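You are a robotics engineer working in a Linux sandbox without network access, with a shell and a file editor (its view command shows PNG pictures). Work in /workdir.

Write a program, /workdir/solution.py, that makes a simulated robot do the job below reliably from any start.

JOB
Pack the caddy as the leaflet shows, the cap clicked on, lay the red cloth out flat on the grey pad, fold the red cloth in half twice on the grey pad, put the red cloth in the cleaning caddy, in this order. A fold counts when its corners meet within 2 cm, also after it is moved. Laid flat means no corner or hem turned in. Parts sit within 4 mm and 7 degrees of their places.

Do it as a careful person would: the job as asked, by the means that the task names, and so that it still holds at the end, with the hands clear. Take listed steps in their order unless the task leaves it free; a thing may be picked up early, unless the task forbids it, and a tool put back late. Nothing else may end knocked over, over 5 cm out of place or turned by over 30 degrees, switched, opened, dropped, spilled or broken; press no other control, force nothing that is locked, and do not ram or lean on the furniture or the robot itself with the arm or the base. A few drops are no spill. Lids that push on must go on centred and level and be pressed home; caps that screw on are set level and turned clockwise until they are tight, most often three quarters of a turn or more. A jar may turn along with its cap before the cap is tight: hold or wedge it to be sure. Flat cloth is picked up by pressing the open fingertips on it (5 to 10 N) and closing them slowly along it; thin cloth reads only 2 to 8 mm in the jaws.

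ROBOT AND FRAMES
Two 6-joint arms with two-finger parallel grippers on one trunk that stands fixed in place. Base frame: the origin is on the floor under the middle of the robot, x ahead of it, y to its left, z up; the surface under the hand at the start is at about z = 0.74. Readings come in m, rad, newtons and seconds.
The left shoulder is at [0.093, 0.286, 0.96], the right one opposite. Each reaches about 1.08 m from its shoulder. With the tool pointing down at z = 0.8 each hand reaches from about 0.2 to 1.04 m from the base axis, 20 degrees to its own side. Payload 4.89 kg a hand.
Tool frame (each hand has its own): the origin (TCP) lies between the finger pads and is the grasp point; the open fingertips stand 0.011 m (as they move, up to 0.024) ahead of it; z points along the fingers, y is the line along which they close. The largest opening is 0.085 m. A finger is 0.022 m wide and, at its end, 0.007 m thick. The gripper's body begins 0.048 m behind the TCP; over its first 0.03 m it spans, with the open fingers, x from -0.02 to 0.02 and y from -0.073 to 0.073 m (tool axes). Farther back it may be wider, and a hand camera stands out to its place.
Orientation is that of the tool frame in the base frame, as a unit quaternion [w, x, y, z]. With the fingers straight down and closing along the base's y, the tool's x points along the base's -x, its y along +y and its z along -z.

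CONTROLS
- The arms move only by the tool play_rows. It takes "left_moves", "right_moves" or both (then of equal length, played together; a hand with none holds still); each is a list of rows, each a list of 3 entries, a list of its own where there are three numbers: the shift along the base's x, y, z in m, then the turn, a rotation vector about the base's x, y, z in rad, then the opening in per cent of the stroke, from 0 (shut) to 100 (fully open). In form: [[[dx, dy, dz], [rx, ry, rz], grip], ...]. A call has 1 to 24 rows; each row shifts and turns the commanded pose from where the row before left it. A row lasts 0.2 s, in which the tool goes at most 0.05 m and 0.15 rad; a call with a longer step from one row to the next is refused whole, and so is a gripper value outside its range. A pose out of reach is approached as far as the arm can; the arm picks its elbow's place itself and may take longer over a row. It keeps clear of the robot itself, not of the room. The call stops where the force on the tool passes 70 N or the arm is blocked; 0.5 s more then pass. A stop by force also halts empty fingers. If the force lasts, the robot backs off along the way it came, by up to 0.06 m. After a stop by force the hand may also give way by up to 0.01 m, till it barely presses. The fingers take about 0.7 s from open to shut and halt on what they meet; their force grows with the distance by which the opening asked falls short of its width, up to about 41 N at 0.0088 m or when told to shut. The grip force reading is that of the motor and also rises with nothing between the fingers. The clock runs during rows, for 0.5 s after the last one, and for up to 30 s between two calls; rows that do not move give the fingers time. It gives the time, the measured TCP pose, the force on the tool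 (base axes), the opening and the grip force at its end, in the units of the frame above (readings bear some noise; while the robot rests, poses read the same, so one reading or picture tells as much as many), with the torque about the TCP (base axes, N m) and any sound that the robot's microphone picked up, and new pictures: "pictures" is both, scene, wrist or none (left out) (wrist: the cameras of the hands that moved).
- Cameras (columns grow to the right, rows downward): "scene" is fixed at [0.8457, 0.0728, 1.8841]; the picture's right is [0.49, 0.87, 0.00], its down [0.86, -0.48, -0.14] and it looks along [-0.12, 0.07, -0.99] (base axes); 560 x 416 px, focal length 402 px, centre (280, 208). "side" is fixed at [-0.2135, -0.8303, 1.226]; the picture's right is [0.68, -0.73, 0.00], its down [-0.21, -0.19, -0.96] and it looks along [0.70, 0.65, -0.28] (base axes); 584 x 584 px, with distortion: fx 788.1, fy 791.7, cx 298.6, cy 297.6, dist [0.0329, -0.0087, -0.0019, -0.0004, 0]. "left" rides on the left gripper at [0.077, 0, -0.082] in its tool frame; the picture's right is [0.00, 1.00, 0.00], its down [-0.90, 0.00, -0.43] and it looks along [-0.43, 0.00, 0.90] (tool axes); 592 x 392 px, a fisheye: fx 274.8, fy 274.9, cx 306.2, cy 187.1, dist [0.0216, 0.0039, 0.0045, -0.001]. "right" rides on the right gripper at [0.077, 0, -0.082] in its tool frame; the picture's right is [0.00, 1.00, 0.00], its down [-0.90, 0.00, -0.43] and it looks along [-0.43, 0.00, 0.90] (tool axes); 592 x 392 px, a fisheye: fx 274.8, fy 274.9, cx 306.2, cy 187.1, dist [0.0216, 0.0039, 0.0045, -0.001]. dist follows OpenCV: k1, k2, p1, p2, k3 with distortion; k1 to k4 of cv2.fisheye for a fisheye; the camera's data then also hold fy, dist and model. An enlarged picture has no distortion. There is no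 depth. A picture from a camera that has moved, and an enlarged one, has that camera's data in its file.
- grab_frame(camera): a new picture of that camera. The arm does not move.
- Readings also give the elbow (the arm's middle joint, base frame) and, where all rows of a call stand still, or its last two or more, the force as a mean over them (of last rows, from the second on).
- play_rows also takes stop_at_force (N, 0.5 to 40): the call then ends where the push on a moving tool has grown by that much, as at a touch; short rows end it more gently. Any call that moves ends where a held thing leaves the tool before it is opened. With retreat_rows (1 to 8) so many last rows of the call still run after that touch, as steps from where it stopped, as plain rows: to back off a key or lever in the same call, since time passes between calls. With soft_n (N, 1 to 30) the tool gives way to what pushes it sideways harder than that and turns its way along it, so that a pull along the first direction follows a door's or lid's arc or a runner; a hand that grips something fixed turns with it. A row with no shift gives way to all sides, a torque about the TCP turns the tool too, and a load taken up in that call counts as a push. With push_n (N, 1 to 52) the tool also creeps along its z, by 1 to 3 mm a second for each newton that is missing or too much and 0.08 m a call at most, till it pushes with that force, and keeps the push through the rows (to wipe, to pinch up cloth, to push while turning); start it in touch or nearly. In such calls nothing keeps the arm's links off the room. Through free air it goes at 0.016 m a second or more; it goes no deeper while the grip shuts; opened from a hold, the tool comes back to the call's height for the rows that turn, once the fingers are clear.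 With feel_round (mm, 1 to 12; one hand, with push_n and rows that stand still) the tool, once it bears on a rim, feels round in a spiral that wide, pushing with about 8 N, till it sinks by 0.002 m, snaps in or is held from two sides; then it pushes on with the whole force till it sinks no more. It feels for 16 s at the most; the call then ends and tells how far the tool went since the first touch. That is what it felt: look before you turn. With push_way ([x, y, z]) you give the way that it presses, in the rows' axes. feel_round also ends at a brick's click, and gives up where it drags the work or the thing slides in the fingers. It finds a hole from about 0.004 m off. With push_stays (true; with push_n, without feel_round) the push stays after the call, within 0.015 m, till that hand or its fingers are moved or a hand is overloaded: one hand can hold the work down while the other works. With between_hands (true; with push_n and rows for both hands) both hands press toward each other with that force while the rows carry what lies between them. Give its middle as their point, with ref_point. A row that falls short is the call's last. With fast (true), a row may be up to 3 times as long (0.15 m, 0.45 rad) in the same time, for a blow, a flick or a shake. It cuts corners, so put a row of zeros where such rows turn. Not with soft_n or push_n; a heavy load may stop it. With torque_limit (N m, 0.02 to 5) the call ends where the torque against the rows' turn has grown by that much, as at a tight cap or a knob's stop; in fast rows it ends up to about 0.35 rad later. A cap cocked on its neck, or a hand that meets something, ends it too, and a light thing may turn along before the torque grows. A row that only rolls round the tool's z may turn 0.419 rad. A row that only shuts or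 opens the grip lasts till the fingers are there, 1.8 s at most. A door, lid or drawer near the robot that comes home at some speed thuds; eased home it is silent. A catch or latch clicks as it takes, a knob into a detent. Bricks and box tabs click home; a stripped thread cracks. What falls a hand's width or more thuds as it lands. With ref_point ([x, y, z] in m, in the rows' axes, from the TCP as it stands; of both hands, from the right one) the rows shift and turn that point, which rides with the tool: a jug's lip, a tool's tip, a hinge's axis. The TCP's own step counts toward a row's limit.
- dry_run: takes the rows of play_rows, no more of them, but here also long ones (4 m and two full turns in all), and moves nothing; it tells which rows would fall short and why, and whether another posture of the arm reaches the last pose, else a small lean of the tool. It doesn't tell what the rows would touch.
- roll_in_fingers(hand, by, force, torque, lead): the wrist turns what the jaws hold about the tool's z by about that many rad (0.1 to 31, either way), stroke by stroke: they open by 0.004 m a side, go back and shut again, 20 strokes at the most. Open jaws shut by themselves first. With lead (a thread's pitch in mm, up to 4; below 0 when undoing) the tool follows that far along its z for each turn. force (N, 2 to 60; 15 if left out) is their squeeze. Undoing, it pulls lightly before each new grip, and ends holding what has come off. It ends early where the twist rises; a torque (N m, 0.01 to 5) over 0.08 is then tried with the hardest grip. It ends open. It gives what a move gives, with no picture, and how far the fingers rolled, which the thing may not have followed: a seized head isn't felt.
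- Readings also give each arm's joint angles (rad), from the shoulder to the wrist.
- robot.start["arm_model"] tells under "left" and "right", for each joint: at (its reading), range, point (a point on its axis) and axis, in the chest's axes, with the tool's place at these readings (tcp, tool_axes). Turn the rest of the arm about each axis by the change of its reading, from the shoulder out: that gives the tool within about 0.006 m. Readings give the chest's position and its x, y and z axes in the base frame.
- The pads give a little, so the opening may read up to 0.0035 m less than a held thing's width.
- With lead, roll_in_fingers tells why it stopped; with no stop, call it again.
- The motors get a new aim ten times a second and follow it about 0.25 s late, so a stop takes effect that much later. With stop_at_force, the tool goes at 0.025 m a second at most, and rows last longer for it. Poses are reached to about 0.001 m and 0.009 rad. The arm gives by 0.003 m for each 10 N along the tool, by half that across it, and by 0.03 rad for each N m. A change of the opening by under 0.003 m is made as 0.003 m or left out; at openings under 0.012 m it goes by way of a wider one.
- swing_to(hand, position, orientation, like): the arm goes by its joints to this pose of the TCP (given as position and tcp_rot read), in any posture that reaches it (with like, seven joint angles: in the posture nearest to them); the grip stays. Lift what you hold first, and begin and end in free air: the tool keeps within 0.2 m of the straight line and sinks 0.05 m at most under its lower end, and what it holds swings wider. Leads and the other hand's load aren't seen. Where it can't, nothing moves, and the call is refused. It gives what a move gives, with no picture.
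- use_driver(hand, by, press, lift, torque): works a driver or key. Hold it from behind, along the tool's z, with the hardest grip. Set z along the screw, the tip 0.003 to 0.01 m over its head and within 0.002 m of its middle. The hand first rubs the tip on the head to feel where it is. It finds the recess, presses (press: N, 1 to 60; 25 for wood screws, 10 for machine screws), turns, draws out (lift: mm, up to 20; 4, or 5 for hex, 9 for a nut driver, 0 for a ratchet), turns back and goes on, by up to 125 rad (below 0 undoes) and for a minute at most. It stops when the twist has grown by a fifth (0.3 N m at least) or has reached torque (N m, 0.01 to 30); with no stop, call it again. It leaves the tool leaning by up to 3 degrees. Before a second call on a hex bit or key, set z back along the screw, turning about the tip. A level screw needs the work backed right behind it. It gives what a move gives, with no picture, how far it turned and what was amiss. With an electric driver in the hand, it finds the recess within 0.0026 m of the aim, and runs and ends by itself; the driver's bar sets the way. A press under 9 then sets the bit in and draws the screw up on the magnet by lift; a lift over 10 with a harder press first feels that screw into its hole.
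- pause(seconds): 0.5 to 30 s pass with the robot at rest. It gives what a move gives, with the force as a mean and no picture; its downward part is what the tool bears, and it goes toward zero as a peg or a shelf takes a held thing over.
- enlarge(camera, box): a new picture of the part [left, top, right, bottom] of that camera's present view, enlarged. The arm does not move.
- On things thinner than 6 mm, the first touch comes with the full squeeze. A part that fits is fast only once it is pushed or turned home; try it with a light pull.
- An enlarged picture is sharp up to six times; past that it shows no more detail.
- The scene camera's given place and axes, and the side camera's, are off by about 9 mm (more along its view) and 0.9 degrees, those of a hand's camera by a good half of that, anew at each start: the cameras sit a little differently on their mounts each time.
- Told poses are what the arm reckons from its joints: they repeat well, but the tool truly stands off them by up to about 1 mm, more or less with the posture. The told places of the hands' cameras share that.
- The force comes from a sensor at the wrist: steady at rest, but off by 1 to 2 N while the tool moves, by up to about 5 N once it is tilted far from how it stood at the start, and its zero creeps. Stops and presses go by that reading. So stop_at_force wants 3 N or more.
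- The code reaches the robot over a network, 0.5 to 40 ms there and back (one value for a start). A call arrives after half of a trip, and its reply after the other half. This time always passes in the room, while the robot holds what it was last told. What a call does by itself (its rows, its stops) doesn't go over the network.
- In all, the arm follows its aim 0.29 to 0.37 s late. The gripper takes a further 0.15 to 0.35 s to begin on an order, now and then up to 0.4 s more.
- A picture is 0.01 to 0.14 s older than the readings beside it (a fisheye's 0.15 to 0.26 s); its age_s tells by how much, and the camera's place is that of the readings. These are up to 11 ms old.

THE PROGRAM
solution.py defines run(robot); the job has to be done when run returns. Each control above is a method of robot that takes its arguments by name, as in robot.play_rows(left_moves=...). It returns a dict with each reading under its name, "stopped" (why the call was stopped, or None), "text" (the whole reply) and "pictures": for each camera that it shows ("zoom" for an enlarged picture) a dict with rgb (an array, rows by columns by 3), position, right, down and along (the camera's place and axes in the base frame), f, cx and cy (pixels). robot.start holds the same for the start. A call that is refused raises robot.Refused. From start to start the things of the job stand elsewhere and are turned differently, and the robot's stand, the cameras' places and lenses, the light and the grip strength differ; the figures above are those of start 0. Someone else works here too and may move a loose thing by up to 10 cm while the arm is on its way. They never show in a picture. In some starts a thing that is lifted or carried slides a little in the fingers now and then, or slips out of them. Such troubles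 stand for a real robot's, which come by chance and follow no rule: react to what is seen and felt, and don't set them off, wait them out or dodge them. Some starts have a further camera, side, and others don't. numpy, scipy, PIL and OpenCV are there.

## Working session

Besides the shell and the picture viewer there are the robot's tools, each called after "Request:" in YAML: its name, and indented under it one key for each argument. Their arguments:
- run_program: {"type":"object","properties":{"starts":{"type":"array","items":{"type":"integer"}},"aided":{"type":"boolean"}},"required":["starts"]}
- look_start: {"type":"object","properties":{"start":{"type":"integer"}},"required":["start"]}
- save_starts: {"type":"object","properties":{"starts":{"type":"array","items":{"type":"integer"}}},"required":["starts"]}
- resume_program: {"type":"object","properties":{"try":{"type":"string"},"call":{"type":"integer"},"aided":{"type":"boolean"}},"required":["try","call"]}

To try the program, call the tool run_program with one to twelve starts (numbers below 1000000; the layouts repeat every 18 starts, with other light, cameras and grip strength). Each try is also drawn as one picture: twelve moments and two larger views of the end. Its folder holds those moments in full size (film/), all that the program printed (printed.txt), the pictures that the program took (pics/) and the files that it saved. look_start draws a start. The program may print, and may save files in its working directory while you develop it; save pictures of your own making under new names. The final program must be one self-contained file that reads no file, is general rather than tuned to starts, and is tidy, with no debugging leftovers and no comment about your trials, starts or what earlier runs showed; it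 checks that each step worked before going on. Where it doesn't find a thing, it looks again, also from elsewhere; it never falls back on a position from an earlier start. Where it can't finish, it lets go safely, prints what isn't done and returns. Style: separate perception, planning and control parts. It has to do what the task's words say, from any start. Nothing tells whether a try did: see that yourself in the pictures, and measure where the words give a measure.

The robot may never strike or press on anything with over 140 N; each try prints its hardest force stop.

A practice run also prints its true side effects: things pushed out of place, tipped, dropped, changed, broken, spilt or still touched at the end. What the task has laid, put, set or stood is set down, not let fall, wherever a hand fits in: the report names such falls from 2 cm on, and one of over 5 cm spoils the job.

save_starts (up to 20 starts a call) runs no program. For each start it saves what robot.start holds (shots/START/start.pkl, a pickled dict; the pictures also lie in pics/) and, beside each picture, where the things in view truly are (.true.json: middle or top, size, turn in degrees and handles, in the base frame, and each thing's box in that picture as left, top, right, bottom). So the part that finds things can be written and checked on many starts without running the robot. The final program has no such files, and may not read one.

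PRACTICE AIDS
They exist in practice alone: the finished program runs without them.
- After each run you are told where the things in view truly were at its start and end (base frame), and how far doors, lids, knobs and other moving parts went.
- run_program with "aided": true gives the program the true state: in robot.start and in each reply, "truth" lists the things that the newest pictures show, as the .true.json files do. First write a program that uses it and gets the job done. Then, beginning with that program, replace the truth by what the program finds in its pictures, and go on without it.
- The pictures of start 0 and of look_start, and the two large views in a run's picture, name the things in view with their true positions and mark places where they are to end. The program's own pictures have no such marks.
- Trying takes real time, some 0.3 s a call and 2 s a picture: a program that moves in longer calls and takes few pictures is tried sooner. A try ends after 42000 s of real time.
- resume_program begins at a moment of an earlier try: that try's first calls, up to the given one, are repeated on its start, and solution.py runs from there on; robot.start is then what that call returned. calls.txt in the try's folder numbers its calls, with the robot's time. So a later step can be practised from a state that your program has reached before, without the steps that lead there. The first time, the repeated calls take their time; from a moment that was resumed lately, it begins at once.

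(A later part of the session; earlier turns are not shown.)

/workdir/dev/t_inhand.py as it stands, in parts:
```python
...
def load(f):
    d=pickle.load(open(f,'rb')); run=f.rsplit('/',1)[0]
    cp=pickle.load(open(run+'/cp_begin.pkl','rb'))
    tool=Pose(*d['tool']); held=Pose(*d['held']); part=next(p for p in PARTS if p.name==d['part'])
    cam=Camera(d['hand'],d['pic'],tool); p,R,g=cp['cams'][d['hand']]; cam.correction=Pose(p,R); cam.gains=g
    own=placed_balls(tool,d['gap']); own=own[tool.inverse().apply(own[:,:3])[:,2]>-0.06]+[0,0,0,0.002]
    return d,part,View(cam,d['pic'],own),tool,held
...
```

```bash
cd /workdir/dev; cat src/50_kin.py src/70_ctl.py src/55_room.py; cat mk.py
```

```text
# ======================================================================================
# Planning: what the arms reach and what they would touch
# ======================================================================================

def finger_reach(gap):
    """How far the fingertips stand ahead of the TCP at this opening."""
    return 0.024 - 0.013 * (min(gap, STROKE) / STROKE) ** 2.4


@functools.lru_cache(maxsize=64)
def hand_balls(gap):
    """Balls (x, y, z, radius) that fill the gripper and its camera, in tool axes."""
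    tip, side = finger_reach(gap), gap / 2
    balls = [(0.0, 0.0, z, 0.041) for z in (-0.095, -0.13, -0.17, -0.21, -0.25)]
    balls += [(0.084, 0.0, -0.095, 0.024), (0.055, 0.0, -0.11, 0.014), (-0.04, 0.0, -0.085, 0.02),
              (0.0, 0.0, -0.068, 0.022)]
    for y in (1, -1):
        for x in (0.006, -0.006):
            balls += [(x, y * (side + 0.004), tip - back, 0.005) for back in (0.005, 0.014)]
        balls += [(0.0, y * (side + 0.007), tip - 0.03, 0.012),
                  (0.0, y * (side + 0.014), tip - 0.05, 0.017),
                  (0.0, y * (0.034 + side * 0.5), -0.055, 0.02),
                  (0.0, y * 0.048, -0.08, 0.022)]
    return np.array(balls)


def placed_balls(tool, gap):
    balls = hand_balls(round(gap, 3))
    return np.column_stack([tool.apply(balls[:, :3]), balls[:, 3]])


def ball_gap(a, b):
    """The least free distance between two sets of balls."""
    if not len(a) or not len(b):
        return 1.0
    return float((cdist(a[:, :3], b[:, :3]) - a[:, 3:] - b[:, 3]).min())


class ArmModel:
    """Closed-form posture of one arm for a tool pose, with the elbow up."""

    def __init__(self, model, chest):
        point, axis = np.array(model["point"]), np.array(model["axis"])
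        across = unit(axis[1])
        in_plane = np.eye(3) - np.outer(across, across)
        self.base = chest + point[0]
        self.offset = (point[5] - point[0]) @ across
        self.upper = np.linalg.norm(in_plane @ (point[3] - point[1]))
        self.fore = np.linalg.norm(in_plane @ (point[4] - point[3]))
        self.link = abs((point[6] - point[5]) @ unit(axis[5]))
        self.hand = abs((np.array(model["tcp"]) - point[5]) @ unit(axis[6]))
        self.roll_limit = model["range"][6][1]

    def wrist(self, pose):
        """The wrist's place, its link's direction, the axis across the arm, the forearm's end."""
        ax, ay, az = pose.R[:, 2]
        wrist = pose.p - self.hand * pose.R[:, 2] - self.base
        radius = max(math.hypot(wrist[0], wrist[1]), abs(self.offset) + 1e-3)
        swing = bearing(wrist) - math.asin(self.offset / radius)
        cx, cy = -math.sin(swing), math.cos(swing)
        link = np.array([-az * cy, az * cx, ax * cy - ay * cx])
        across = np.array([cx, cy, 0.0])
        return wrist, link, across, wrist - self.link * unit(link) - self.offset * across

    def posture(self, pose):
        """Spare length of the arm (m), roll of the wrist, its bend off the singular pose."""
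        _, link, _, joint = self.wrist(pose)
        roll = math.atan2(link @ pose.R[:, 1], -link @ pose.R[:, 0])
        return self.upper + self.fore - np.linalg.norm(joint), roll, np.linalg.norm(link)

    def roll(self, pose):
        return self.posture(pose)[1]

    def reaches(self, pose, spare=0.012):
        left, roll, bend = self.posture(pose)
        return spare < left < 0.55 and abs(roll) < self.roll_limit - 0.05 and bend > 0.35

    def balls(self, pose, gap):
        """Balls that fill the hand, the wrist and the arm."""
        wrist, link, across, joint = self.wrist(pose)
        link = unit(link)
        span = min(np.linalg.norm(joint), self.upper + self.fore - 1e-6)
        along = (span ** 2 + self.upper ** 2 - self.fore ** 2) / (2 * span)
        elbow = unit(joint) * along + np.cross(unit(joint), across) * math.sqrt(
            max(self.upper ** 2 - along ** 2, 0.0))
        inward = self.offset * across
        bend = wrist - self.link * link
        links = ((wrist, bend - 0.02 * link, 0.042, 4), (bend, joint - 0.15 * inward, 0.042, 5),
                 (joint, elbow, 0.045, 9), (elbow, elbow + inward * 1.1, 0.062, 4),
                 (elbow + inward, inward, 0.06, 7))
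        parts = [np.column_stack([np.linspace(a, b, n) + self.base, np.full(n, r)])
                 for a, b, r, n in links]
        return np.vstack([placed_balls(pose, gap)] + parts)

    def rolled(self, point, along, roll):
        """The pose at this point, with the fingers along this direction and the wrist at this roll."""
        link = unit(self.wrist(Pose(point, np.column_stack([along] * 3)))[1])
        x = -math.cos(roll) * link - math.sin(roll) * np.cross(along, link)
        return Pose(point, np.column_stack([x, np.cross(along, x), along]))

    def drawn_in(self, pose, least=0.0):
        """The pose, shifted toward the arm's base by that much or as far as it takes to reach it."""
        spare, roll, _ = self.posture(pose)
        if spare > 0.006 and not least:
            return pose
        inward = unit(at_height(self.base - pose.p, 0.0))
        for shift in np.arange(least, 0.5, 0.01):
            near = self.rolled(pose.p + shift * inward, pose.R[:, 2], roll)
            if self.posture(near)[0] > 0.006:
                break
        return near

    def outward(self, point):
        """The heading in which the hand points when the arm stretches to this point."""
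        away = np.asarray(point)[:2] - self.base[:2]
        return bearing(away) - 0.5 * math.asin(self.offset / np.linalg.norm(away))

    def easy_pose(self, point, yaw=None, least=0.0, spare=0.02):
        """The most upright pose at this point that the arm reaches."""
        yaw = self.outward(point) if yaw is None else yaw
        for lean in np.arange(least, 1.45, 0.03):
            pose = Pose(point, tool_axes(yaw, lean))
            if self.reaches(pose, spare):
                return pose
        return None
# ======================================================================================
# Control: the robot's motions and senses
# ======================================================================================

ROW_SHIFT, ROW_TURN, ROWS_PER_CALL = 0.046, 0.144, 24
PARKING = {"left": Pose([0.45, 0.5, 1.05], tool_axes()), "right": Pose([0.45, -0.5, 1.05], tool_axes())}


def other_hand(hand):
    return HANDS[hand == HANDS[0]]


class Rig:
    """Keeps the newest readings, turns poses into rows and takes the pictures."""

    def __init__(self, robot, room):
        self.robot, self.room = robot, room
        self.reading = robot.start
        chest = np.array(robot.start["chest position"])
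        self.arms = {h: ArmModel(robot.start["arm_model"][h], chest) for h in HANDS}
        self.cameras = {name: Camera(name, robot.start["pictures"][name],
                                     self.pose(name) if name in HANDS else None)
                        for name in HANDS + ("scene",)}
        self.asked = {h: self.gap(h) for h in HANDS}
        self.loads = dict.fromkeys(HANDS)
        self.still = True

    def pose(self, hand):
        w, x, y, z = self.reading[hand + "_tcp_rot"]
        return Pose(self.reading[hand + "_position"], Rotation.from_quat([x, y, z, w]).as_matrix())

    def gap(self, hand):
        return self.reading[hand + "_finger_gap"]

    def force(self, hand):
        return np.array(self.reading[hand + "_wrist_force"])

    def squeeze(self, hand):
        return self.reading[hand + "_grip_force"]

    def heard(self, *sounds):
        return any(line.startswith("heard") and sound in line
                   for line in self.reading["text"].splitlines() for sound in sounds)

    def balls(self, hand):
        return self.arms[hand].balls(self.pose(hand), self.gap(hand))

    def play(self, paths, gaps=None, **options):
        """Plays one row for each pose of the hands' paths; tells whether a touch ended it."""
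        count = len(next(iter(paths.values())))
        gaps = {h: np.broadcast_to((gaps or {}).get(h, self.asked[h]), count) for h in paths}
        last = {h: self.pose(h) for h in paths}
        for hand, path in paths.items():
            if not all(self.arms[hand].reaches(pose, 0.001) for pose in path):
                raise Trouble("the %s hand cannot reach along its path" % hand)
        for first in range(0, count, ROWS_PER_CALL):
            moves = {}
            for hand, path in paths.items():
                rows = []
                for i in range(first, min(first + ROWS_PER_CALL, count)):
                    self.asked[hand] = float(np.clip(gaps[hand][i], 0.0, STROKE))
                    rows.append([(path[i].p - last[hand].p).tolist(),
                                 turn_between(last[hand].R, path[i].R).tolist(),
                                 100.0 * self.asked[hand] / STROKE])
                    last[hand] = path[i]
                moves[hand + "_moves"] = rows
            try:
                self.reading, self.still = self.robot.play_rows(**moves, **options), False
            except self.robot.Refused as refusal:
                raise Trouble("the robot refused a move: %s" % refusal) from refusal
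            played(self, paths, count, options)  #D
            reason = self.reading["stopped"]
            if reason and ("as much as was asked" in reason
                           or "feel_round" in options and "left the tool" not in reason):
                return True
            if reason:
                raise Stopped(reason)
        return False

    def move(self, goals, gaps=None, step=ROW_SHIFT, **options):
        """Moves the hands together along straight lines through their lists of poses."""
        goals = {h: [self.pose(h)] + (g if isinstance(g, list) else [g]) for h, g in goals.items()}
        paths = {h: [] for h in goals}
        for leg in range(1, len(next(iter(goals.values())))):
            count = 1
            for poses in goals.values():
                a, b = poses[leg - 1], poses[leg]
                count = max(count, math.ceil(np.linalg.norm(b.p - a.p) / step),
                            math.ceil(np.linalg.norm(turn_between(a.R, b.R)) / ROW_TURN))
            for hand, poses in goals.items():
                paths[hand] += [poses[leg - 1].toward(poses[leg], (i + 1) / count)
                                for i in range(count)]
        return self.play(paths, gaps, **options)

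    def grip(self, gaps, rows=1, **options):
        """Takes the fingers to these openings, in so many rows."""
        return self.play({h: [self.pose(h)] * rows for h in gaps},
                         {h: np.linspace(self.asked[h], g, rows + 1)[1:] for h, g in gaps.items()},
                         **options)

    def travel(self, hand, goal, gap=None):
        """Takes the hand, with what it holds, round the obstacles to the goal."""
        widest = max(self.gap(hand), gap or 0.0)
        other = self.balls(other_hand(hand))
        if ball_gap(self.arms[hand].balls(goal, self.gap(hand) if gap is None else gap), other) < -0.008:
            raise Trouble("the hands are in each other's way")
        route = plan_route(self.arms[hand], self.pose(hand), goal, widest, self.room, other, self.loads[hand])
        self.move({hand: route}, None if gap is None else {hand: gap})

    def parked(self, hand):
        return np.linalg.norm(self.pose(hand).p - PARKING[hand].p) < 0.01

    def park(self, *hands):
        """Takes the hands out of each other's way and out of the scene camera's view."""
        for hand in sorted(hands or HANDS, key=lambda h: self.pose(h).p[0]):
            if not self.parked(hand):
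                self.travel(hand, PARKING[hand])

    def rest(self, seconds=0.5):
        self.reading, self.still = self.robot.pause(seconds=seconds), True

    def view(self, camera, take, key):
        if not self.still:
            self.rest()
        balls = [self.balls(hand) for hand in HANDS if hand != camera]
        if camera in HANDS:
            tool, own = self.pose(camera), placed_balls(self.pose(camera), self.gap(camera))
            balls.append(own[tool.inverse().apply(own[:, :3])[:, 2] > -0.06])
        blockers = np.vstack(balls) + [0.0, 0.0, 0.0, 0.002]
        reply = take()
        pictured(self, camera, reply)  #D
        return View(self.cameras[camera], reply["pictures"][key], blockers)

    def look(self, camera):
        return self.view(camera, lambda: self.robot.grab_frame(camera=camera), camera)

    def zoom(self, camera, point, size):
        """An enlarged view that is about this high (m) at the point."""
        own = self.cameras[camera]
        eye = (self.pose(camera) @ own.mount if camera in HANDS else own.mount) @ own.correction
        shape = np.array([1.0, 1.0]) if camera in HANDS else own.lens.size / own.lens.size[1]
        half = min(own.lens.f[0] * math.atan(size / 2 / np.linalg.norm(point - eye.p)), 190.0) * shape
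        middle = np.clip(own.lens.pixels(eye.inverse().apply(point)), half, own.lens.size - half)
        box = [int(v) for v in np.concatenate([middle - half, middle + half])]
        return self.view(camera, lambda: self.robot.enlarge(camera=camera, box=box), "zoom")
SLIDE = 0.03


class Room:
    """What stands where, as far as it is known."""

    SEATS = {part: Pose(socket + UP * (middle - Caddy.SOCKET_DEPTH), turn(UP * math.pi / 2))
             for part, socket, middle in ((BOTTLE, Caddy.ROUND_SOCKET, 0.063),
                                          (CAP, Caddy.ROUND_SOCKET, 0.116),
                                          (ERASER, Caddy.WIDE_SOCKET, 0.0425),
                                          (BRUSH, Caddy.SMALL_SOCKET, 0.0675))}

    def __init__(self):
        self.pad = self.caddy = self.leaflet = self.heap = self.outline = None
        self.loose = {}
        self.packed = set()

    @property
    def table(self):
        return self.pad.p[2] - Pad.THICKNESS

    @property
    def brink(self):
        """How far before the pad's middle the table ends."""
        runs = np.arange(Pad.SIDE / 2, 0.4, 0.002)
        return runs[within(self.outline, self.pad.apply(np.outer(runs, [-1.0, 0.0, 0.0])))].max(initial=runs[0])

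    def seat(self, part):
        return self.caddy @ self.SEATS[part]

    def level_at(self, points):
        """Height of the table, the pad or the caddy under the points."""
        level = np.where((np.abs(self.pad.inverse().apply(points)[..., :2]) < Pad.SIDE / 2).all(-1),
                         self.pad.p[2], self.table)
        if self.caddy is None:
            return level
        local = self.caddy.inverse().apply(points)[..., :2]
        floor = np.where(local[..., 0] > Caddy.SIZE[0] / 2 - Caddy.BLOCK, Caddy.HEIGHT, Caddy.FLOOR)
        return np.where((np.abs(local) < np.array(Caddy.SIZE) / 2).all(-1), self.table + floor, level)

    def part_boxes(self, without=None):
        poses = {**self.loose, **{part: self.seat(part) for part in self.packed}}
        return [box for part, pose in poses.items() if part is not without
                for box in part.boxes(pose)]

    def boxes(self, without=None, cloth=True):
        """All that stands up from the table."""
        return (self.part_boxes(without) + ([] if self.caddy is None else Caddy.boxes(self.caddy))
                + [box for box in (self.leaflet, self.heap if cloth else None) if box is not None])


def glide(arm, a, b):
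    """Close poses from a to b, along which the wrist stays inside its range."""
    tilt = np.cross(a.R[:, 2], b.R[:, 2])
    tilt = unit(tilt) * math.atan2(np.linalg.norm(tilt), a.R[:, 2] @ b.R[:, 2])
    first, last = arm.roll(a), arm.roll(b)

    def between(count):
        return [arm.rolled(a.p + t * (b.p - a.p), turn(t * tilt) @ a.R[:, 2], first + t * (last - first))
                for t in np.arange(count + 1) / count]

    rough = between(8)
    swing = max(np.linalg.norm(turn_between(p.R, q.R)) for p, q in zip(rough, rough[1:])) * 8
    return between(max(1, math.ceil(np.linalg.norm(b.p - a.p) / 0.038), math.ceil(swing / 0.125)))[1:]


def plan_route(arm, start, goal, gap, room, other_arm, load=None):
    """A path from start to goal that keeps clear and low; load is (part, its pose in the tool)."""
    boxes = Boxes(room.boxes(without=load and load[0]))

    def clearance(pose):
        balls = arm.balls(pose, gap)
        if load:
            balls = np.vstack([balls, load[0].balls_at((pose @ load[1]).raised(-SLIDE / 2))])
        return min(boxes.gap(balls), (balls[:, 2] - balls[:, 3]).min() - room.pad.p[2],
                   ball_gap(balls, other_arm) - 0.01)

    def lifted(pose, height):
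        return arm.drawn_in(Pose(at_height(pose.p, height), pose.R))

    def least_height(pose, margin):
        return next((z for z in np.arange(pose.p[2], 1.3, 0.015)
                     if clearance(lifted(pose, z)) > margin), np.inf)

    def route(track, margin):
        """The track, raised over what is in its way."""
        needs = [min(margin, at_start + 0.25 * np.linalg.norm(q.p - start.p),
                     at_goal + 0.25 * np.linalg.norm(q.p - goal.p)) for q in track]
        heights = np.array([least_height(q, need) for q, need in zip(track, needs)])
        if not np.isfinite(heights).all():
            return None
        bumps = np.where(heights > [q.p[2] for q in track], heights, 0.0)
        apart = np.abs(np.subtract.outer(*[np.arange(len(track))] * 2))
        heights = np.maximum(heights, (bumps - 0.025 * np.maximum(apart - 1, 0)).max(1))
        path = [start] + [lifted(q, z) for q, z in zip(track, heights)] + [goal]
        needs = [at_start] + needs + [at_goal]
        for a, b, need in zip(path, path[1:], np.minimum(needs[:-1], needs[1:])):
            if not arm.reaches(b, 0.003) or clearance(a.toward(b, 0.5)) < min(need, 0.012) - 0.002:
                return None
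        return [b for a, b in zip(path, path[1:])
                if np.linalg.norm(b.p - a.p) + np.abs(b.R - a.R).max() > 1e-4] or [goal]

    at_start, at_goal = clearance(start) - 0.002, clearance(goal) - 0.002
    direct = [start] + glide(arm, start, goal)
    hubs = [arm.drawn_in(direct[len(direct) // 2], inward) for inward in (0.12, 0.25)]
    tracks = [direct] + [[start] + glide(arm, start, hub) + glide(arm, hub, goal) for hub in hubs]
    for margin in (0.028, 0.012):
        routes = []
        for track in tracks:
            routes += filter(None, [route(track, margin)])
            if routes and not load:
                break
        if routes:
            return min(routes, key=lambda r: sum(q.p[2] - room.table for q in r))
    raise Trouble("no free way for the hand")


def plan_look(arm, mount, target, distance, room, yaws=(0.0, 0.6, -0.6, 1.2, -1.2), leans=None):
    """A pose from which the hand's camera looks at the target from this far; None if there is none."""
    boxes = Boxes(room.boxes())
    for lean in np.arange(-0.2, 0.9, 0.1) if leans is None else leans:
        for yaw in yaws:
            R = tool_axes(arm.outward(target) + yaw, lean)
            pose = Pose(target - R @ (distance * mount.R[:, 2] + mount.p), R)
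            if arm.reaches(pose, 0.02) and boxes.gap(arm.balls(pose, STROKE)) > 0.035:
                return pose
    return None
"""mk.py run cp body.py : build a resumable test"""
import sys,pickle,subprocess
d=open(f'/workdir/runs/{sys.argv[1]}/cp_{sys.argv[2]}.pkl','rb').read()
body=open(sys.argv[3]).read()
open('/tmp/body.py','w').write('CP=%r\n'%d+'''
def run(robot):
    open('cp.pkl','wb').write(CP)
    try:
        room, rig, survey = resumed(robot, 'cp.pkl'); LIMIT[0] = 1e9
        body(rig, room, survey)
    except Exception:
        log(traceback.format_exc())
'''+body)
subprocess.run(['python3','build.py','dbg.py','/tmp/body.py'])
```

```bash
cd /workdir/dev; cat src/10_geom.py | sed -n 1,114p; grep -n "class Caddy" -A32 src/30_fixtures.py; cat b_x1.py | head -40; python3 - <<'E'
import pickle
d=pickle.load(open('/workdir/shots/0/start.pkl','rb'));print(d['arm_model']['left']['range'], d['arm_model']['left']['point'], d['arm_model']['left']['tcp'])
E
```

```text
# ======================================================================================
# Geometry
# ======================================================================================

def unit(v):
    v = np.asarray(v, float)
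    return v / max(np.linalg.norm(v), 1e-12)


def turn(vector):
    """Rotation matrix of a rotation vector."""
    return cv2.Rodrigues(np.asarray(vector, float))[0]


def turn_between(a, b):
    """Rotation vector, in base axes, that takes orientation a to orientation b."""
    return Rotation.from_matrix(b @ a.T).as_rotvec()


def wrap(angle, period=2 * math.pi):
    return (angle + period / 2) % period - period / 2


def heading(angle):
    return np.array([math.cos(angle), math.sin(angle), 0.0])


def bearing(v):
    return math.atan2(v[1], v[0])


def at_height(point, z):
    return np.array([point[0], point[1], z], float)


def brick(x, y, z):
    return list(itertools.product(x, y, z))


def tool_axes(yaw=0.0, lean=0.0):
    """Fingers down and closing across the heading yaw, leaning toward it by lean."""
    return turn(UP * yaw) @ turn([0.0, -lean, 0.0]) @ np.diag([-1.0, 1.0, -1.0])


class Pose:
    """A position p and an orientation R."""

    def __init__(self, p, R=None):
        self.p = np.array(p, float)
        self.R = np.eye(3) if R is None else np.array(R, float)

    def __matmul__(self, other):
        return Pose(self.p + self.R @ other.p, self.R @ other.R)

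    def inverse(self):
        return Pose(-self.R.T @ self.p, self.R.T)

    def apply(self, points):
        return np.asarray(points, float) @ self.R.T + self.p

    def shifted(self, shift):
        return Pose(self.p + shift, self.R)

    def raised(self, height):
        return self.shifted(UP * height)

    def nudged(self, change):
        """Shifted by change[:3] and turned by change[3:], both in the parent's axes."""
        return Pose(self.p + change[:3], turn(change[3:6]) @ self.R)

    def toward(self, other, part):
        return Pose(self.p + part * (other.p - self.p),
                    turn(part * turn_between(self.R, other.R)) @ self.R)


class Box:
    """An obstacle; a round one is a cylinder about its own z."""

    def __init__(self, pose, size, is_round=False):
        self.pose, self.half, self.round = pose, np.array(size, float) / 2, is_round


class Boxes:
    """Several boxes, stacked so that many points are tested at once."""

    def __init__(self, boxes):
        self.p = np.reshape([b.pose.p for b in boxes], (-1, 3))
        self.R = np.reshape([b.pose.R for b in boxes], (-1, 3, 3))
        self.half = np.reshape([b.half for b in boxes], (-1, 3))
        self.round = np.array([b.round for b in boxes], bool)

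    def local(self, points):
        return (np.reshape(points, (1, -1, 3)) - self.p[:, None]) @ self.R

    def distances(self, points):
        """From each point to the nearest box; below zero inside."""
        local = np.abs(self.local(points))
        local[self.round, :, 0] = np.linalg.norm(local[self.round, :, :2], axis=-1)
        local[self.round, :, 1] = 0.0
        beyond = local - self.half[:, None]
        return (np.linalg.norm(np.maximum(beyond, 0), axis=-1)
                + np.minimum(beyond.max(-1), 0)).min(0, initial=1.0)

    def gap(self, balls):
        return float((self.distances(balls[:, :3]) - balls[:, 3]).min())

    def hide(self, eye, points):
        """Which of the points lie inside a box, or behind one as seen from the eye."""
        start = self.local(eye)
        way = self.local(points) - start
        way[np.abs(way) < 1e-9] = 1e-9
        a, b = ((side * self.half[:, None] - start) / way for side in (1, -1))
        enters, leaves = np.minimum(a, b).max(-1), np.maximum(a, b).min(-1)
        return ((enters < np.minimum(leaves, 1.0)) & (leaves > 0)).any(0)
83:class Caddy:
84-    """The caddy; its frame lies under its middle, with x toward the block of sockets."""
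85-
86-    SIZE, BLOCK, HEIGHT = (0.28, 0.224), 0.07, 0.042
87-    WALL, WALL_HEIGHT, FLOOR, SOCKET_DEPTH = 0.007, 0.028, 0.006, 0.034
88-    TRAY_MIDDLE = np.array([-0.031, 0.0, FLOOR])
89-    ROUND_SOCKET = np.array([0.105, 0.068, HEIGHT])
90-    WIDE_SOCKET = np.array([0.105, -0.003, HEIGHT])
91-    SMALL_SOCKET = np.array([0.105, -0.072, HEIGHT])
92-
93-    @classmethod
94-    def edges(cls, eye):
95-        edges = (Edges.ring(cls.ROUND_SOCKET, 0.022, BRIGHT, inward=True)
96-                 + Edges.frame(cls.WIDE_SOCKET, (0.047, 0.027), BRIGHT, 0.003, inward=True)
97-                 + Edges.frame(cls.SMALL_SOCKET, (0.018, 0.018), BRIGHT, 0.002, inward=True))
98-        top = Edges.frame(np.array([0.105, 0.0, cls.HEIGHT]), (cls.BLOCK, cls.SIZE[1]), WOODEN)
99-        top = top.only((top.outward[:, 0] > -0.5) & (((eye - top.points) * top.outward).sum(1) < 0))
100-        foot = Edges.frame(np.zeros(3), cls.SIZE, WOODEN, 0.008)
101-        return edges + top + foot.only(((eye - foot.points) * foot.outward).sum(1) > 0.02)
102-
103-    @classmethod
104-    def spot(cls, view, table):
105-        plan = Plan(at_height(WORK_AREA[0], table + 0.025), WORK_AREA[1], 0.005)
106-        colours = Colours(plan.picture(view))
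107-        score, pose = best_rectangle(plan, colours.wood, ~colours.wood, cls.SIZE,
108-                                     np.radians(np.arange(-90, 90, 4)))
109-        if score < 0.65:
110-            return None
111-        guesses = [Pose(at_height(pose.p, table), pose.R @ turn(UP * a)) for a in (0, math.pi)]
112-        return max((cls.refine(g, [view], 0.02) for g in guesses), key=lambda fit: fit[1])[0]
113-
114-    @classmethod
115-    def refine(cls, pose, views, reach=0.005):
X = dict(a=0.053, inset=0.006, h=0.135, back=0.055, inw=0.0, lean=0.3, roll=0.6, slope=0.6, nip=(0.0, 0.03, 0.042), gap=0.075, way="y")
def top(rig, tag, p, size=0.25):
    rig.zoom('scene', p, size); NTIP[0] += 1
    cv2.imwrite('tip%02d_%03d_top_%s.png' % (NSHEET[0], NTIP[0], tag), LASTPIC[0]['rgb'][..., ::-1])
def body(rig, room, survey):
    f = Folder(rig, room, survey)
    quad = Quad(f.inspect()); spine = 0; pl = f.planner
    out, mid = quad.outs[spine], quad.midpoint(spine); side = np.cross(UP, out)
    log('X', X, mid, out)
    lead = Hold(mid + X['a'] * side - X['inset'] * out, bearing(out))
    lead.draw = -PINCH_GAP / 2; lead.p += lead.draw * lead.line
    lead = pl.options('left', lead, True, 3.0)[0][1]; log('lead', lead.p, lead.tilt)
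    held = f.pinch({'left': lead}, 0.0045)
    up = {'left': lead.opened().shifted(X['h'] * UP - X['back'] * out - X['inw'] * side).tilted(X['lean'] * np.cross(UP, side) + X['roll'] * np.cross(UP, -out) - lead.tilt)}
    f.carry(course(held, up, 14)); tips = up['left'].p
    shot(rig, 'lifted', tips - 0.06 * UP - 0.03 * side)
    second = Hold(tips + X['nip'][0] * out - X['nip'][1] * side - X['nip'][2] * UP, bearing(out) + math.pi / 2, X['slope'] * np.cross(UP, -side))
    nip = second.pose(); axis = nip.R[:, 2]
    log('ball gap', ball_gap(rig.balls('left'), rig.arms['right'].balls(nip, X['gap'])))
    rig.travel('right', nip.shifted(-0.12 * axis), X['gap'])
    tipshot(rig, ['right'], 'far', -0.08, 0.3)
    rig.move({'right': nip}, step=0.012)
    tipshot(rig, ['right'], 'open', 0, 0.16)
    rig.grip({'right': 0.0}); pinched(rig, HANDS)
    tipshot(rig, ['right'], 'shut', 0, 0.16)
    shot(rig, 'nipped', tips - 0.06 * UP - 0.03 * side)
    if not f.holding('right'): return
    rig.grip({'left': 0.025})
    q = rig.pose('left'); rig.move({'left': q.shifted(-0.06 * q.R[:, 2])}, step=0.015); rig.park('left')
    hang = {'right': second.at(at_height(second.p, 0.905)).tilted(-second.tilt)}
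    f.carry(course({'right': second}, hang, 8))
    shot(rig, 'hang', rig.pose('right').p - 0.08 * UP)
    P['stow'] = X['way']
    carry = pl.stowing(quad, spine); carry.end = shifted(carry.end, 0.012 * carry.way); planned(f, carry)
    holds = f.carry(pl.ferrying(carry, {'right': hang['right'].shifted(-0.155 * UP)})[9:])
    shot(rig, "ferry", rig.pose("right").p - 0.08 * UP)
    steps = pl.bedding(carry, holds)
    f.carry(steps[:13]); shot(rig, 'comb', rig.pose('right').p - 0.04 * UP)
    holds = f.carry(steps[13:] + course(steps[-1], carry.leaning(carry.end, 0.5), 3))
    shot(rig, "down", room.caddy.apply(Caddy.TRAY_MIDDLE))
[[-2.96706, 2.96706], [-1.65806, 1.95477], [0.0, 0.0], [0.03491, 2.86234], [-1.15192, 4.76475], [-2.96706, 2.96706], [-3.05433, 3.05433]] [[0.06, 0.42, 0.0], [0.0933, 0.2861, 0.0], [0.0933, 0.2861, 0.0], [0.1115, 0.4256, 0.4219], [0.4654, 0.5136, 0.2782], [0.4961, 0.3904, 0.2782], [0.593, 0.4145, 0.1781]] [0.593, 0.4145, 0.0361]
```

```bash
cd /workdir/dev; ls; wc -l src/*.py; ls ../runs | tail -20
```

```text
b1.py
b2.py
b3.py
b_a.py
b_p.py
b_q.py
b_s.py
b_x1.py
build.py
c1.py
dbg.py
e1.py
e2.py
e3.py
e4.py
e5.py
e6.py
e7.py
e8.py
ed.py
f1.py
f2.py
fake.py
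fakebody.py
grid.py
lib.py
mk.py
mont.py
see.sh
show.sh
src
t
t_bot.py
t_brush.py
t_cal.py
t_cloth.py
t_col.py
t_data.py
t_end.py
t_flat.py
t_folds.py
t_heap.py
t_heaps.py
t_held.py
t_hem.py
t_inhand.py
t_inhand2.py
t_lay.py
t_meas.py
t_parts.py
t_plan.py
t_prop.py
t_rake.py
t_sheet.py
tools.py
v_.py
var.py
x_cloth.py
    26 src/00_head.py
   114 src/10_geom.py
   189 src/20_camera.py
   137 src/25_edges.py
   181 src/30_fixtures.py
   257 src/35_parts.py
   186 src/40_cloth.py
   125 src/50_kin.py
   127 src/55_room.py
   173 src/57_grasps.py
   420 src/60_holds.py
   145 src/70_ctl.py
   278 src/72_survey.py
   217 src/75_pack.py
   340 src/80_fold.py
    67 src/90_job.py
  2982 total
031_start3
031_start5
031_start6
031_start8
031_start9
032_start9
033_start9
034_start9
035_start9
036_start9
037_start9
038_start9
039_start9
040_start9
041_start9
042_start9
043_start36
043_start37
043_start38
043_start39
```

```bash
cd /workdir/dev; cat src/80_fold.py
```

```text
# ======================================================================================
# Control: spreading, folding and stowing the cloth
# ======================================================================================

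PINCH_FORCE = 7.0
# Least openings of the shut jaws with one layer of cloth pinched up between them, and with two.
ONE_LAYER, TWO_LAYERS = 0.0017, 0.0031


class Pincher:
    """Takes hold of cloth, carries it and lets it go."""

    def __init__(self, rig, room, survey):
        self.rig, self.room, self.survey = rig, room, survey
        self.planner = self.sheet = None

    def inspect(self):
        """Looks at the cloth and at what stands round it, with the hands out of the way."""
        self.sheet = self.survey.cloth()
        self.planner = ClothPlanner(self.rig.arms, self.room)
        inspected(self, self.sheet)  #D
        return self.sheet

    def holding(self, hand):
        return self.rig.asked[hand] == 0.0 and 0.0012 < self.rig.gap(hand) < 0.03

    def follow(self, steps, gaps=None, **options):
        """Takes the hands through a list of holds; returns the last."""
        path = self.planner.path(steps, 0.0 if gaps is None else gaps)
        self.rig.move(path, None if gaps is None else dict.fromkeys(path, gaps), **options)
        return steps[-1]

    def carry(self, steps, **options):
        """The same with the cloth in the fingers."""
        holds = self.follow(steps, **options)
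        if not all(map(self.holding, holds)):
            raise Trouble("the cloth has slipped from the fingers")
        return holds

    def press(self, hand, force):
        """Lowers the hand from just over the cloth till it pushes on it."""
        rig = self.rig
        idle = rig.force(hand)[2]
        for _ in range(3):
            rig.grip({hand: rig.asked[hand]}, rows=6, push_n=force, push_way=[0, 0, -1])
            if rig.force(hand)[2] - idle > 0.65 * force:
                break
        log("  press", hand, balance(rig, hand))  #D

    def pinch(self, holds, least=ONE_LAYER):
        """Presses the open fingertips on the cloth, shuts them along it and lifts it a little."""
        rig, empty, lifted = self.rig, list(holds), {}
        for hand in sorted(holds, key=lambda h: -holds[h].p[0]):
            rig.travel(hand, holds[hand].opened().pose(PINCH_GAP).raised(PINCH_HOVER), PINCH_GAP)
        for gap in PINCH_GAP + np.array([0.0, 0.006, 0.012]):
            for hand in empty:
                pose = holds[hand].opened().pose(gap)
                if gap > PINCH_GAP:
                    rig.move({hand: pose.raised(PINCH_HOVER)}, {hand: gap}, step=0.01)
                rig.move({hand: pose.raised(0.006)}, step=0.01, stop_at_force=5.0)
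                self.press(hand, PINCH_FORCE)
            self.gather({hand: holds[hand] for hand in empty}, gap)
            lifted.update({h: holds[h].at(Hold.of(rig.pose(h)).p + 0.018 * UP) for h in empty})
            try:
                rig.move({h: lifted[h].pose() for h in empty}, step=0.005)
            except Stopped:
                rig.rest()
            pinched(rig, holds)  #D
            empty = [hand for hand in holds if rig.gap(hand) < least]
            if not empty:
                return lifted
        raise Trouble("the fingers did not catch the cloth")

    def gather(self, holds, gap):
        """Shuts the pressed fingers slowly, rubbing a little; they rise as they grow longer."""
        rig, parts = self.rig, np.minimum(np.arange(1, 14) / 10, 1.0)
        gaps = np.where(gap * (1 - parts) > 0.012, gap * (1 - parts), 0.0)
        rise = finger_reach(0.0) - finger_reach(gap) - 0.0008
        rig.play({h: [rig.pose(h).shifted(t * (hold.draw * hold.line + rise * UP)
                                          + 0.0006 * (i % 2) * heading(hold.yaw)) for i, t in enumerate(parts)]
                  for h, hold in holds.items()}, dict.fromkeys(holds, gaps))

    def unpinch(self, holds, widest=PINCH_GAP):
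        """Opens the fingers on the cloth as they were shut, which smooths the pinch out, and lifts them."""
        for gap in np.arange(widest, 0.013, -0.008):
            opened = {h: hold.toward(hold.opened(), gap / PINCH_GAP) for h, hold in holds.items()}
            if self.planner.allows(opened, gap):
                break
        self.follow([holds] + course(holds, opened, 7), np.maximum(gap * np.minimum(np.arange(2, 10) / 7, 1.0), 0.012))
        self.withdraw(opened)

    def withdraw(self, holds):
        """Lifts the empty hands; the robot may take the end of their push for a loss, and stop."""
        gap = max(self.rig.asked[hand] for hand in holds)
        try:
            self.follow([shifted(holds, PINCH_HOVER * UP)], [gap])
        except Stopped:
            self.follow([shifted(holds, PINCH_HOVER * UP)], [gap])

    def free_hands(self):
        """Frees the hands after trouble; cloth that hangs from one of them is laid on the pad."""
        rig, pad = self.rig, self.room.pad
        holder = next((hand for hand in HANDS if self.holding(hand)
                       and rig.pose(hand).p[2] > pad.p[2] + 0.07), None)
        for hand in HANDS:
            if hand != holder and not rig.parked(hand):
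                rig.grip({hand: max(rig.gap(hand), 0.03)})
                rig.move({hand: rig.arms[hand].drawn_in(rig.pose(hand).raised(0.05))})
                rig.park(hand)
        if holder:
            try:
                self.follow(self.planner.trailing({holder: Hold.of(rig.pose(holder))}))
            finally:
                self.unpinch({holder: Hold.of(rig.pose(holder))})


class Spreader(Pincher):
    """Lays the cloth flat on the pad."""

    def __init__(self, rig, room, survey):
        super().__init__(rig, room, survey)
        self.opener, self.lifts_left = Opener(), 50

    def lay_flat(self):
        """Lifts the cloth and lays it down again till it lies flat on the pad; returns its Quad."""
        pad = self.room.pad
        while self.lifts_left:
            self.lifts_left -= 1
            sheet = self.inspect()
            quad = Quad(sheet) if sheet.share > 0.9 else None
            try:
                if not quad or quad.flaw(0):
                    if not any(map(self.open_out, self.opener.grabs(sheet, quad))):
                        raise Trouble("the hands cannot reach the cloth")
                elif np.abs(pad.inverse().apply(quad.corners)[:, :2]).max() > Pad.SIDE / 2 - 0.002:
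                    self.slide(quad, int(np.argmax(np.array(quad.outs) @ (pad.p - quad.middle))))
                else:
                    return quad
            except Trouble as trouble:
                log("TROUBLE", trouble)  #D
                print("Trying again, as %s." % trouble)
                self.free_hands()
        raise Trouble("the cloth does not lie flat")

    def open_out(self, grab):
        """Lifts the cloth by a grab and lays it down again; tells whether the hands could reach it."""
        alone = len(grab.places) == 1
        carry = self.planner.hauling(grab) if alone else self.planner.spreading(grab)
        if carry is None:
            return False
        planned(self, carry)  #D
        holds = self.pinch(carry.start)
        if alone:
            holds = self.carry(self.planner.trailing(holds))
            self.opener.note(holds, [])
            self.unpinch(holds)
        else:
            span = self.stretch(carry, holds)
            self.opener.note(carry.end, [hand for hand in HANDS if self.rig.gap(hand) > TWO_LAYERS + 0.0004])
            self.lay_out(grab, carry, span)
        return True

    def stretch(self, carry, holds):
        """Takes the pinched cloth aloft and draws it taut; returns how far apart the hands then are."""
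        rig = self.rig
        span = min(np.linalg.norm(holds["left"].p - holds["right"].p) - 0.002, 0.26)
        holds = self.carry(course(holds, carry.aloft(spanned(carry.end, span)), 20, 0.5))
        if not 0.22 < span < 0.25:
            rig.rest()
            apart = course(holds, spanned(holds, 0.42), int((0.42 - span) / 0.005))
            self.carry([holds] + list(itertools.takewhile(self.planner.allows, apart)), stop_at_force=3.0)
            span = np.linalg.norm(Hold.of(rig.pose("left")).p - Hold.of(rig.pose("right")).p) - 0.003
        hung(rig, span)  #D
        return span

    def lay_out(self, grab, carry, span):
        """Trails the hanging cloth over the pad and lets it go: a bundle well inside, a sheet past the edge."""
        end = shifted(spanned(carry.end, span), max(span / 2 - 0.15, 0.0) * self.room.pad.R[:, 1])
        hang = 0.252 + min(grab.unseen / 3, 0.06)
        high, touching, trailing = carry.aloft(end), carry.aloft(end, hang), carry.hanging(end, 0.2, hang - 0.035)
        low = self.carry(course(high, touching, 4) + course(touching, trailing, 7)
                         + course(trailing, shifted(end, 0.012 * UP), 13))
        middle = self.survey.cloth_middle()
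        behind = 0.0 if middle is None else (middle_of(low) - middle) @ carry.way
        log("  extent %.3f" % behind, grab.drape)  #D
        if grab.drape and behind > 0.105:
            self.unpinch(self.carry(course(low, self.planner.beyond_brink(end, 0.035), 7)))
            self.slide(Quad(self.inspect()), 0)
        elif behind < 0.05:
            back = shifted(end, -0.08 * carry.way)
            self.unpinch(self.carry(course(low, shifted(back, 0.03 * UP), 6) + [back]))
        else:
            self.unpinch(self.carry(course(low, end, 2)))

    def slide(self, quad, edge):
        """Draws the cloth by this edge to the pad's middle, under the shut fingertips."""
        rig, steps = self.rig, self.planner.sliding(quad, edge)
        for hand, pose in self.planner.poses(shifted(steps[0], PINCH_HOVER * UP)).items():
            rig.travel(hand, pose, 0.0)
        self.follow(course(shifted(steps[0], PINCH_HOVER * UP), shifted(steps[0], 0.005 * UP), 3))
        for hand in HANDS:
            self.press(hand, 4.0)
        depth = {h: (Hold.of(rig.pose(h)).p[2] - steps[0][h].p[2]) * UP for h in HANDS}
        steps = [{h: hold.shifted(depth[h]) for h, hold in holds.items()} for holds in steps]
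        self.withdraw(self.follow(steps + steps[-1:]))


class Folder(Spreader):
    """Folds the flat cloth and stows it, and looks at it after each step."""

    def fold_once(self, quad):
        """Folds the flat cloth in half; returns its Quad."""
        carry = self.plan_fold(quad, False)
        self.opener = Opener(favoured=-carry.way)
        self.lay_folded(carry, self.pinch(carry.start), *P["rel1"])
        return self.check_fold(1)

    def fold_again(self, quad):
        """Folds the doubled cloth in half; returns its Quad, and to which side of the spine its corners lie."""
        carry = self.plan_fold(quad, True)
        lead = max(HANDS, key=lambda hand: carry.start[hand].p @ quad.outs[0])
        self.lay_folded(carry, self.pinch_doubled(carry, lead), *P["rel2"])
        self.opener = Opener(corner=carry.end[other_hand(lead)].p - 0.12 * carry.way - 0.02 * inward(carry.end)[other_hand(lead)])
        return self.check_fold(2), -SIDES[lead]

    def plan_fold(self, quad, doubled):
        carry = self.planner.folding(quad, doubled)
        if carry is None:
            raise Trouble("the hands cannot reach the cloth's middle line")
        planned(self, carry)  #D
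        return carry

    def pinch_doubled(self, carry, lead):
        """One hand raises a ridge from the spine; the other takes that ridge by both of its layers."""
        rig, holds, second = self.rig, carry.start, other_hand(lead)
        way = inward(holds)[lead]
        nip = holds[second].shifted(0.016 * UP).pose()
        rig.travel(second, rig.arms[second].drawn_in(nip.shifted(0.05 * UP + 0.04 * way)), 0.06)
        self.pinch({lead: holds[lead]}, TWO_LAYERS)
        for height, inset in ((0.07, 0.012), (0.083, 0.018), (0.096, 0.026)):
            rig.move({lead: holds[lead].shifted(height * UP + inset * way).pose()}, step=0.008)
            rig.move({second: [nip.raised(0.04), nip]}, step=0.01)
            if self.survey.hollow_under(second):
                break
            rig.move({second: nip.shifted(0.04 * UP + 0.02 * way)}, step=0.01)
        else:
            raise Trouble("the doubled cloth does not rise in a ridge")
        rig.grip({second: 0.0})
        level = self.follow([shifted(carry.level(), 0.07 * UP)], step=0.008)
        pinched(rig, holds)  #D
        if min(map(rig.gap, holds)) < TWO_LAYERS - 0.0003:
            raise Trouble("the fingers did not catch both layers")
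        return level

    def lay_folded(self, carry, holds, ahead, rise):
        """Lays the cloth down folded, and draws the fingers off its spine."""
        holds = self.carry(self.planner.doubling(carry, holds))
        shot(self.rig, "down", middle_of(holds) - 0.05 * carry.way)  #D
        self.rig.grip(dict.fromkeys(holds, 0.022))
        self.withdraw(self.follow(course(holds, shifted(holds, ahead * carry.way + rise * UP), 6), [0.022] * 6))

    def check_fold(self, folds):
        quad = Quad(self.inspect())
        log("FOLD", folds, quad.flaw(folds), corner_spread(self.rig)); checkpoint(self.rig, "fold%d" % folds)  #D
        if quad.flaw(folds):
            raise Trouble("the fold is not neat: " + quad.flaw(folds))
        return quad

    def stow(self, quad, open_side):
        """Lays the folded cloth in the caddy's tray; its corners lie to the left (1) or right (-1) of its spine."""
        room, carry = self.room, self.planner.stowing(quad, open_side)
        holds = self.carry(self.planner.ferrying(carry, self.bunch(carry.start["right"])))
        shot(self.rig, "ferry", self.rig.pose("right").p - 0.08 * UP)  #D
        self.survey.track_caddy(Box(Pose(holds["right"].p - 0.08 * UP), (0.2, 0.2, 0.18), is_round=True))
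        self.planner, self.opener = ClothPlanner(self.rig.arms, room), Opener()
        carry = self.planner.stowing(quad, open_side)
        self.carry(self.planner.bedding(carry, holds))
        shot(self.rig, "down", self.room.caddy.apply(Caddy.TRAY_MIDDLE))  #D
        self.unbunch(carry.way)
        self.check_stowed()
        self.even_out(carry.way, open_side)
        shot(self.rig, "even", self.room.caddy.apply(Caddy.TRAY_MIDDLE))  #D
        self.check_stowed()
        log("STOWED", corner_spread(self.rig)); checkpoint(self.rig, "stowed")  #D

    def bunch(self, hold):
        """Straddles the folded cloth from its spine and shuts the fingers, so that all layers arch up in them."""
        rig, straddling = self.rig, functools.partial(self.planner.straddling, hold)
        wide = straddling(STRADDLE_GAP)
        rig.travel("right", wide.raised(PINCH_HOVER), STRADDLE_GAP)
        rig.move({"right": wide.raised(0.005)}, step=0.01, stop_at_force=5.0)
        self.press("right", 9.0)
        sunk, gaps = rig.pose("right").p[2] - wide.p[2], np.linspace(STRADDLE_GAP, 0.016, 17)[1:]
        rig.play({"right": [straddling(gap).raised(sunk - 0.0003) for gap in gaps]}, {"right": gaps})
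        rig.play({"right": [straddling(0.009).raised(sunk)] * 8}, {"right": 0.0})
        pinched(rig, ["right"])  #D
        if rig.gap("right") < 2 * TWO_LAYERS:
            raise Trouble("the fingers did not catch all layers")
        return {"right": Hold.of(rig.pose("right"))}

    def unbunch(self, way):
        """Opens the fingers in the tray as they were shut, and presses down what is left of the arch."""
        self.press("right", 3.0)
        holds, parts = {"right": Hold.of(self.rig.pose("right"))}, np.arange(1, 13) / 12
        self.withdraw(self.follow([shifted(holds, 0.022 * t * way) for t in parts], 0.009 + 0.056 * parts))
        self.stroke(holds["right"].p + 0.02 * way, -0.003 * way)

    def stroke(self, point, run):
        """Presses the shut fingertips lightly on the folded cloth and draws its top layer along."""
        holds = self.planner.stroking(point, run)
        over = shifted(holds, PINCH_HOVER * UP)
        self.rig.travel("right", self.planner.poses(over)["right"], 0.0)
        self.follow(course(over, shifted(holds, 0.008 * UP), 4))
        self.press("right", 3.0)
        holds = {"right": Hold.of(self.rig.pose("right"))}
        self.withdraw(self.follow(course(holds, shifted(holds, run), 6) + [shifted(holds, run)]))

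    def even_out(self, way, open_side):
        """The top layer lags when the cloth is carried; strokes it from the spine till it shows at the hem."""
        quad = Quad(self.sheet)
        way = max(quad.outs, key=way.dot)
        side = open_side * np.cross(UP, way)
        corner = max(quad.corners, key=(side - way).dot)
        hem, point = corner - 0.03 * side, corner + 0.05 * way - 0.035 * side
        log("  EVEN start", corner_spread(self.rig))  #D
        for run in (0.018, 0.008, 0.008):
            self.stroke(point, -run * way)
            gained = self.inspect().reach(hem, -way) - quad.sheet.reach(hem, -way)
            log("  EVEN gained %.1f" % (1000 * gained), corner_spread(self.rig))  #D
            if gained > 0.0025:
                break
        if 0.011 < gained < 0.03:
            self.stroke(point - 0.015 * way, (gained - 0.004) * way)

    def check_stowed(self):
        sheet = self.inspect()
        if np.abs(self.room.caddy.inverse().apply(sheet.outline) - Caddy.TRAY_MIDDLE)[:, :2].max() > 0.118:
            raise Trouble("the cloth does not lie inside the tray")
        if not 0.2 < sheet.share < 0.3 or Quad(sheet).blunt.max() > 0.024:
            raise Trouble("the cloth has come out of its folds")
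```

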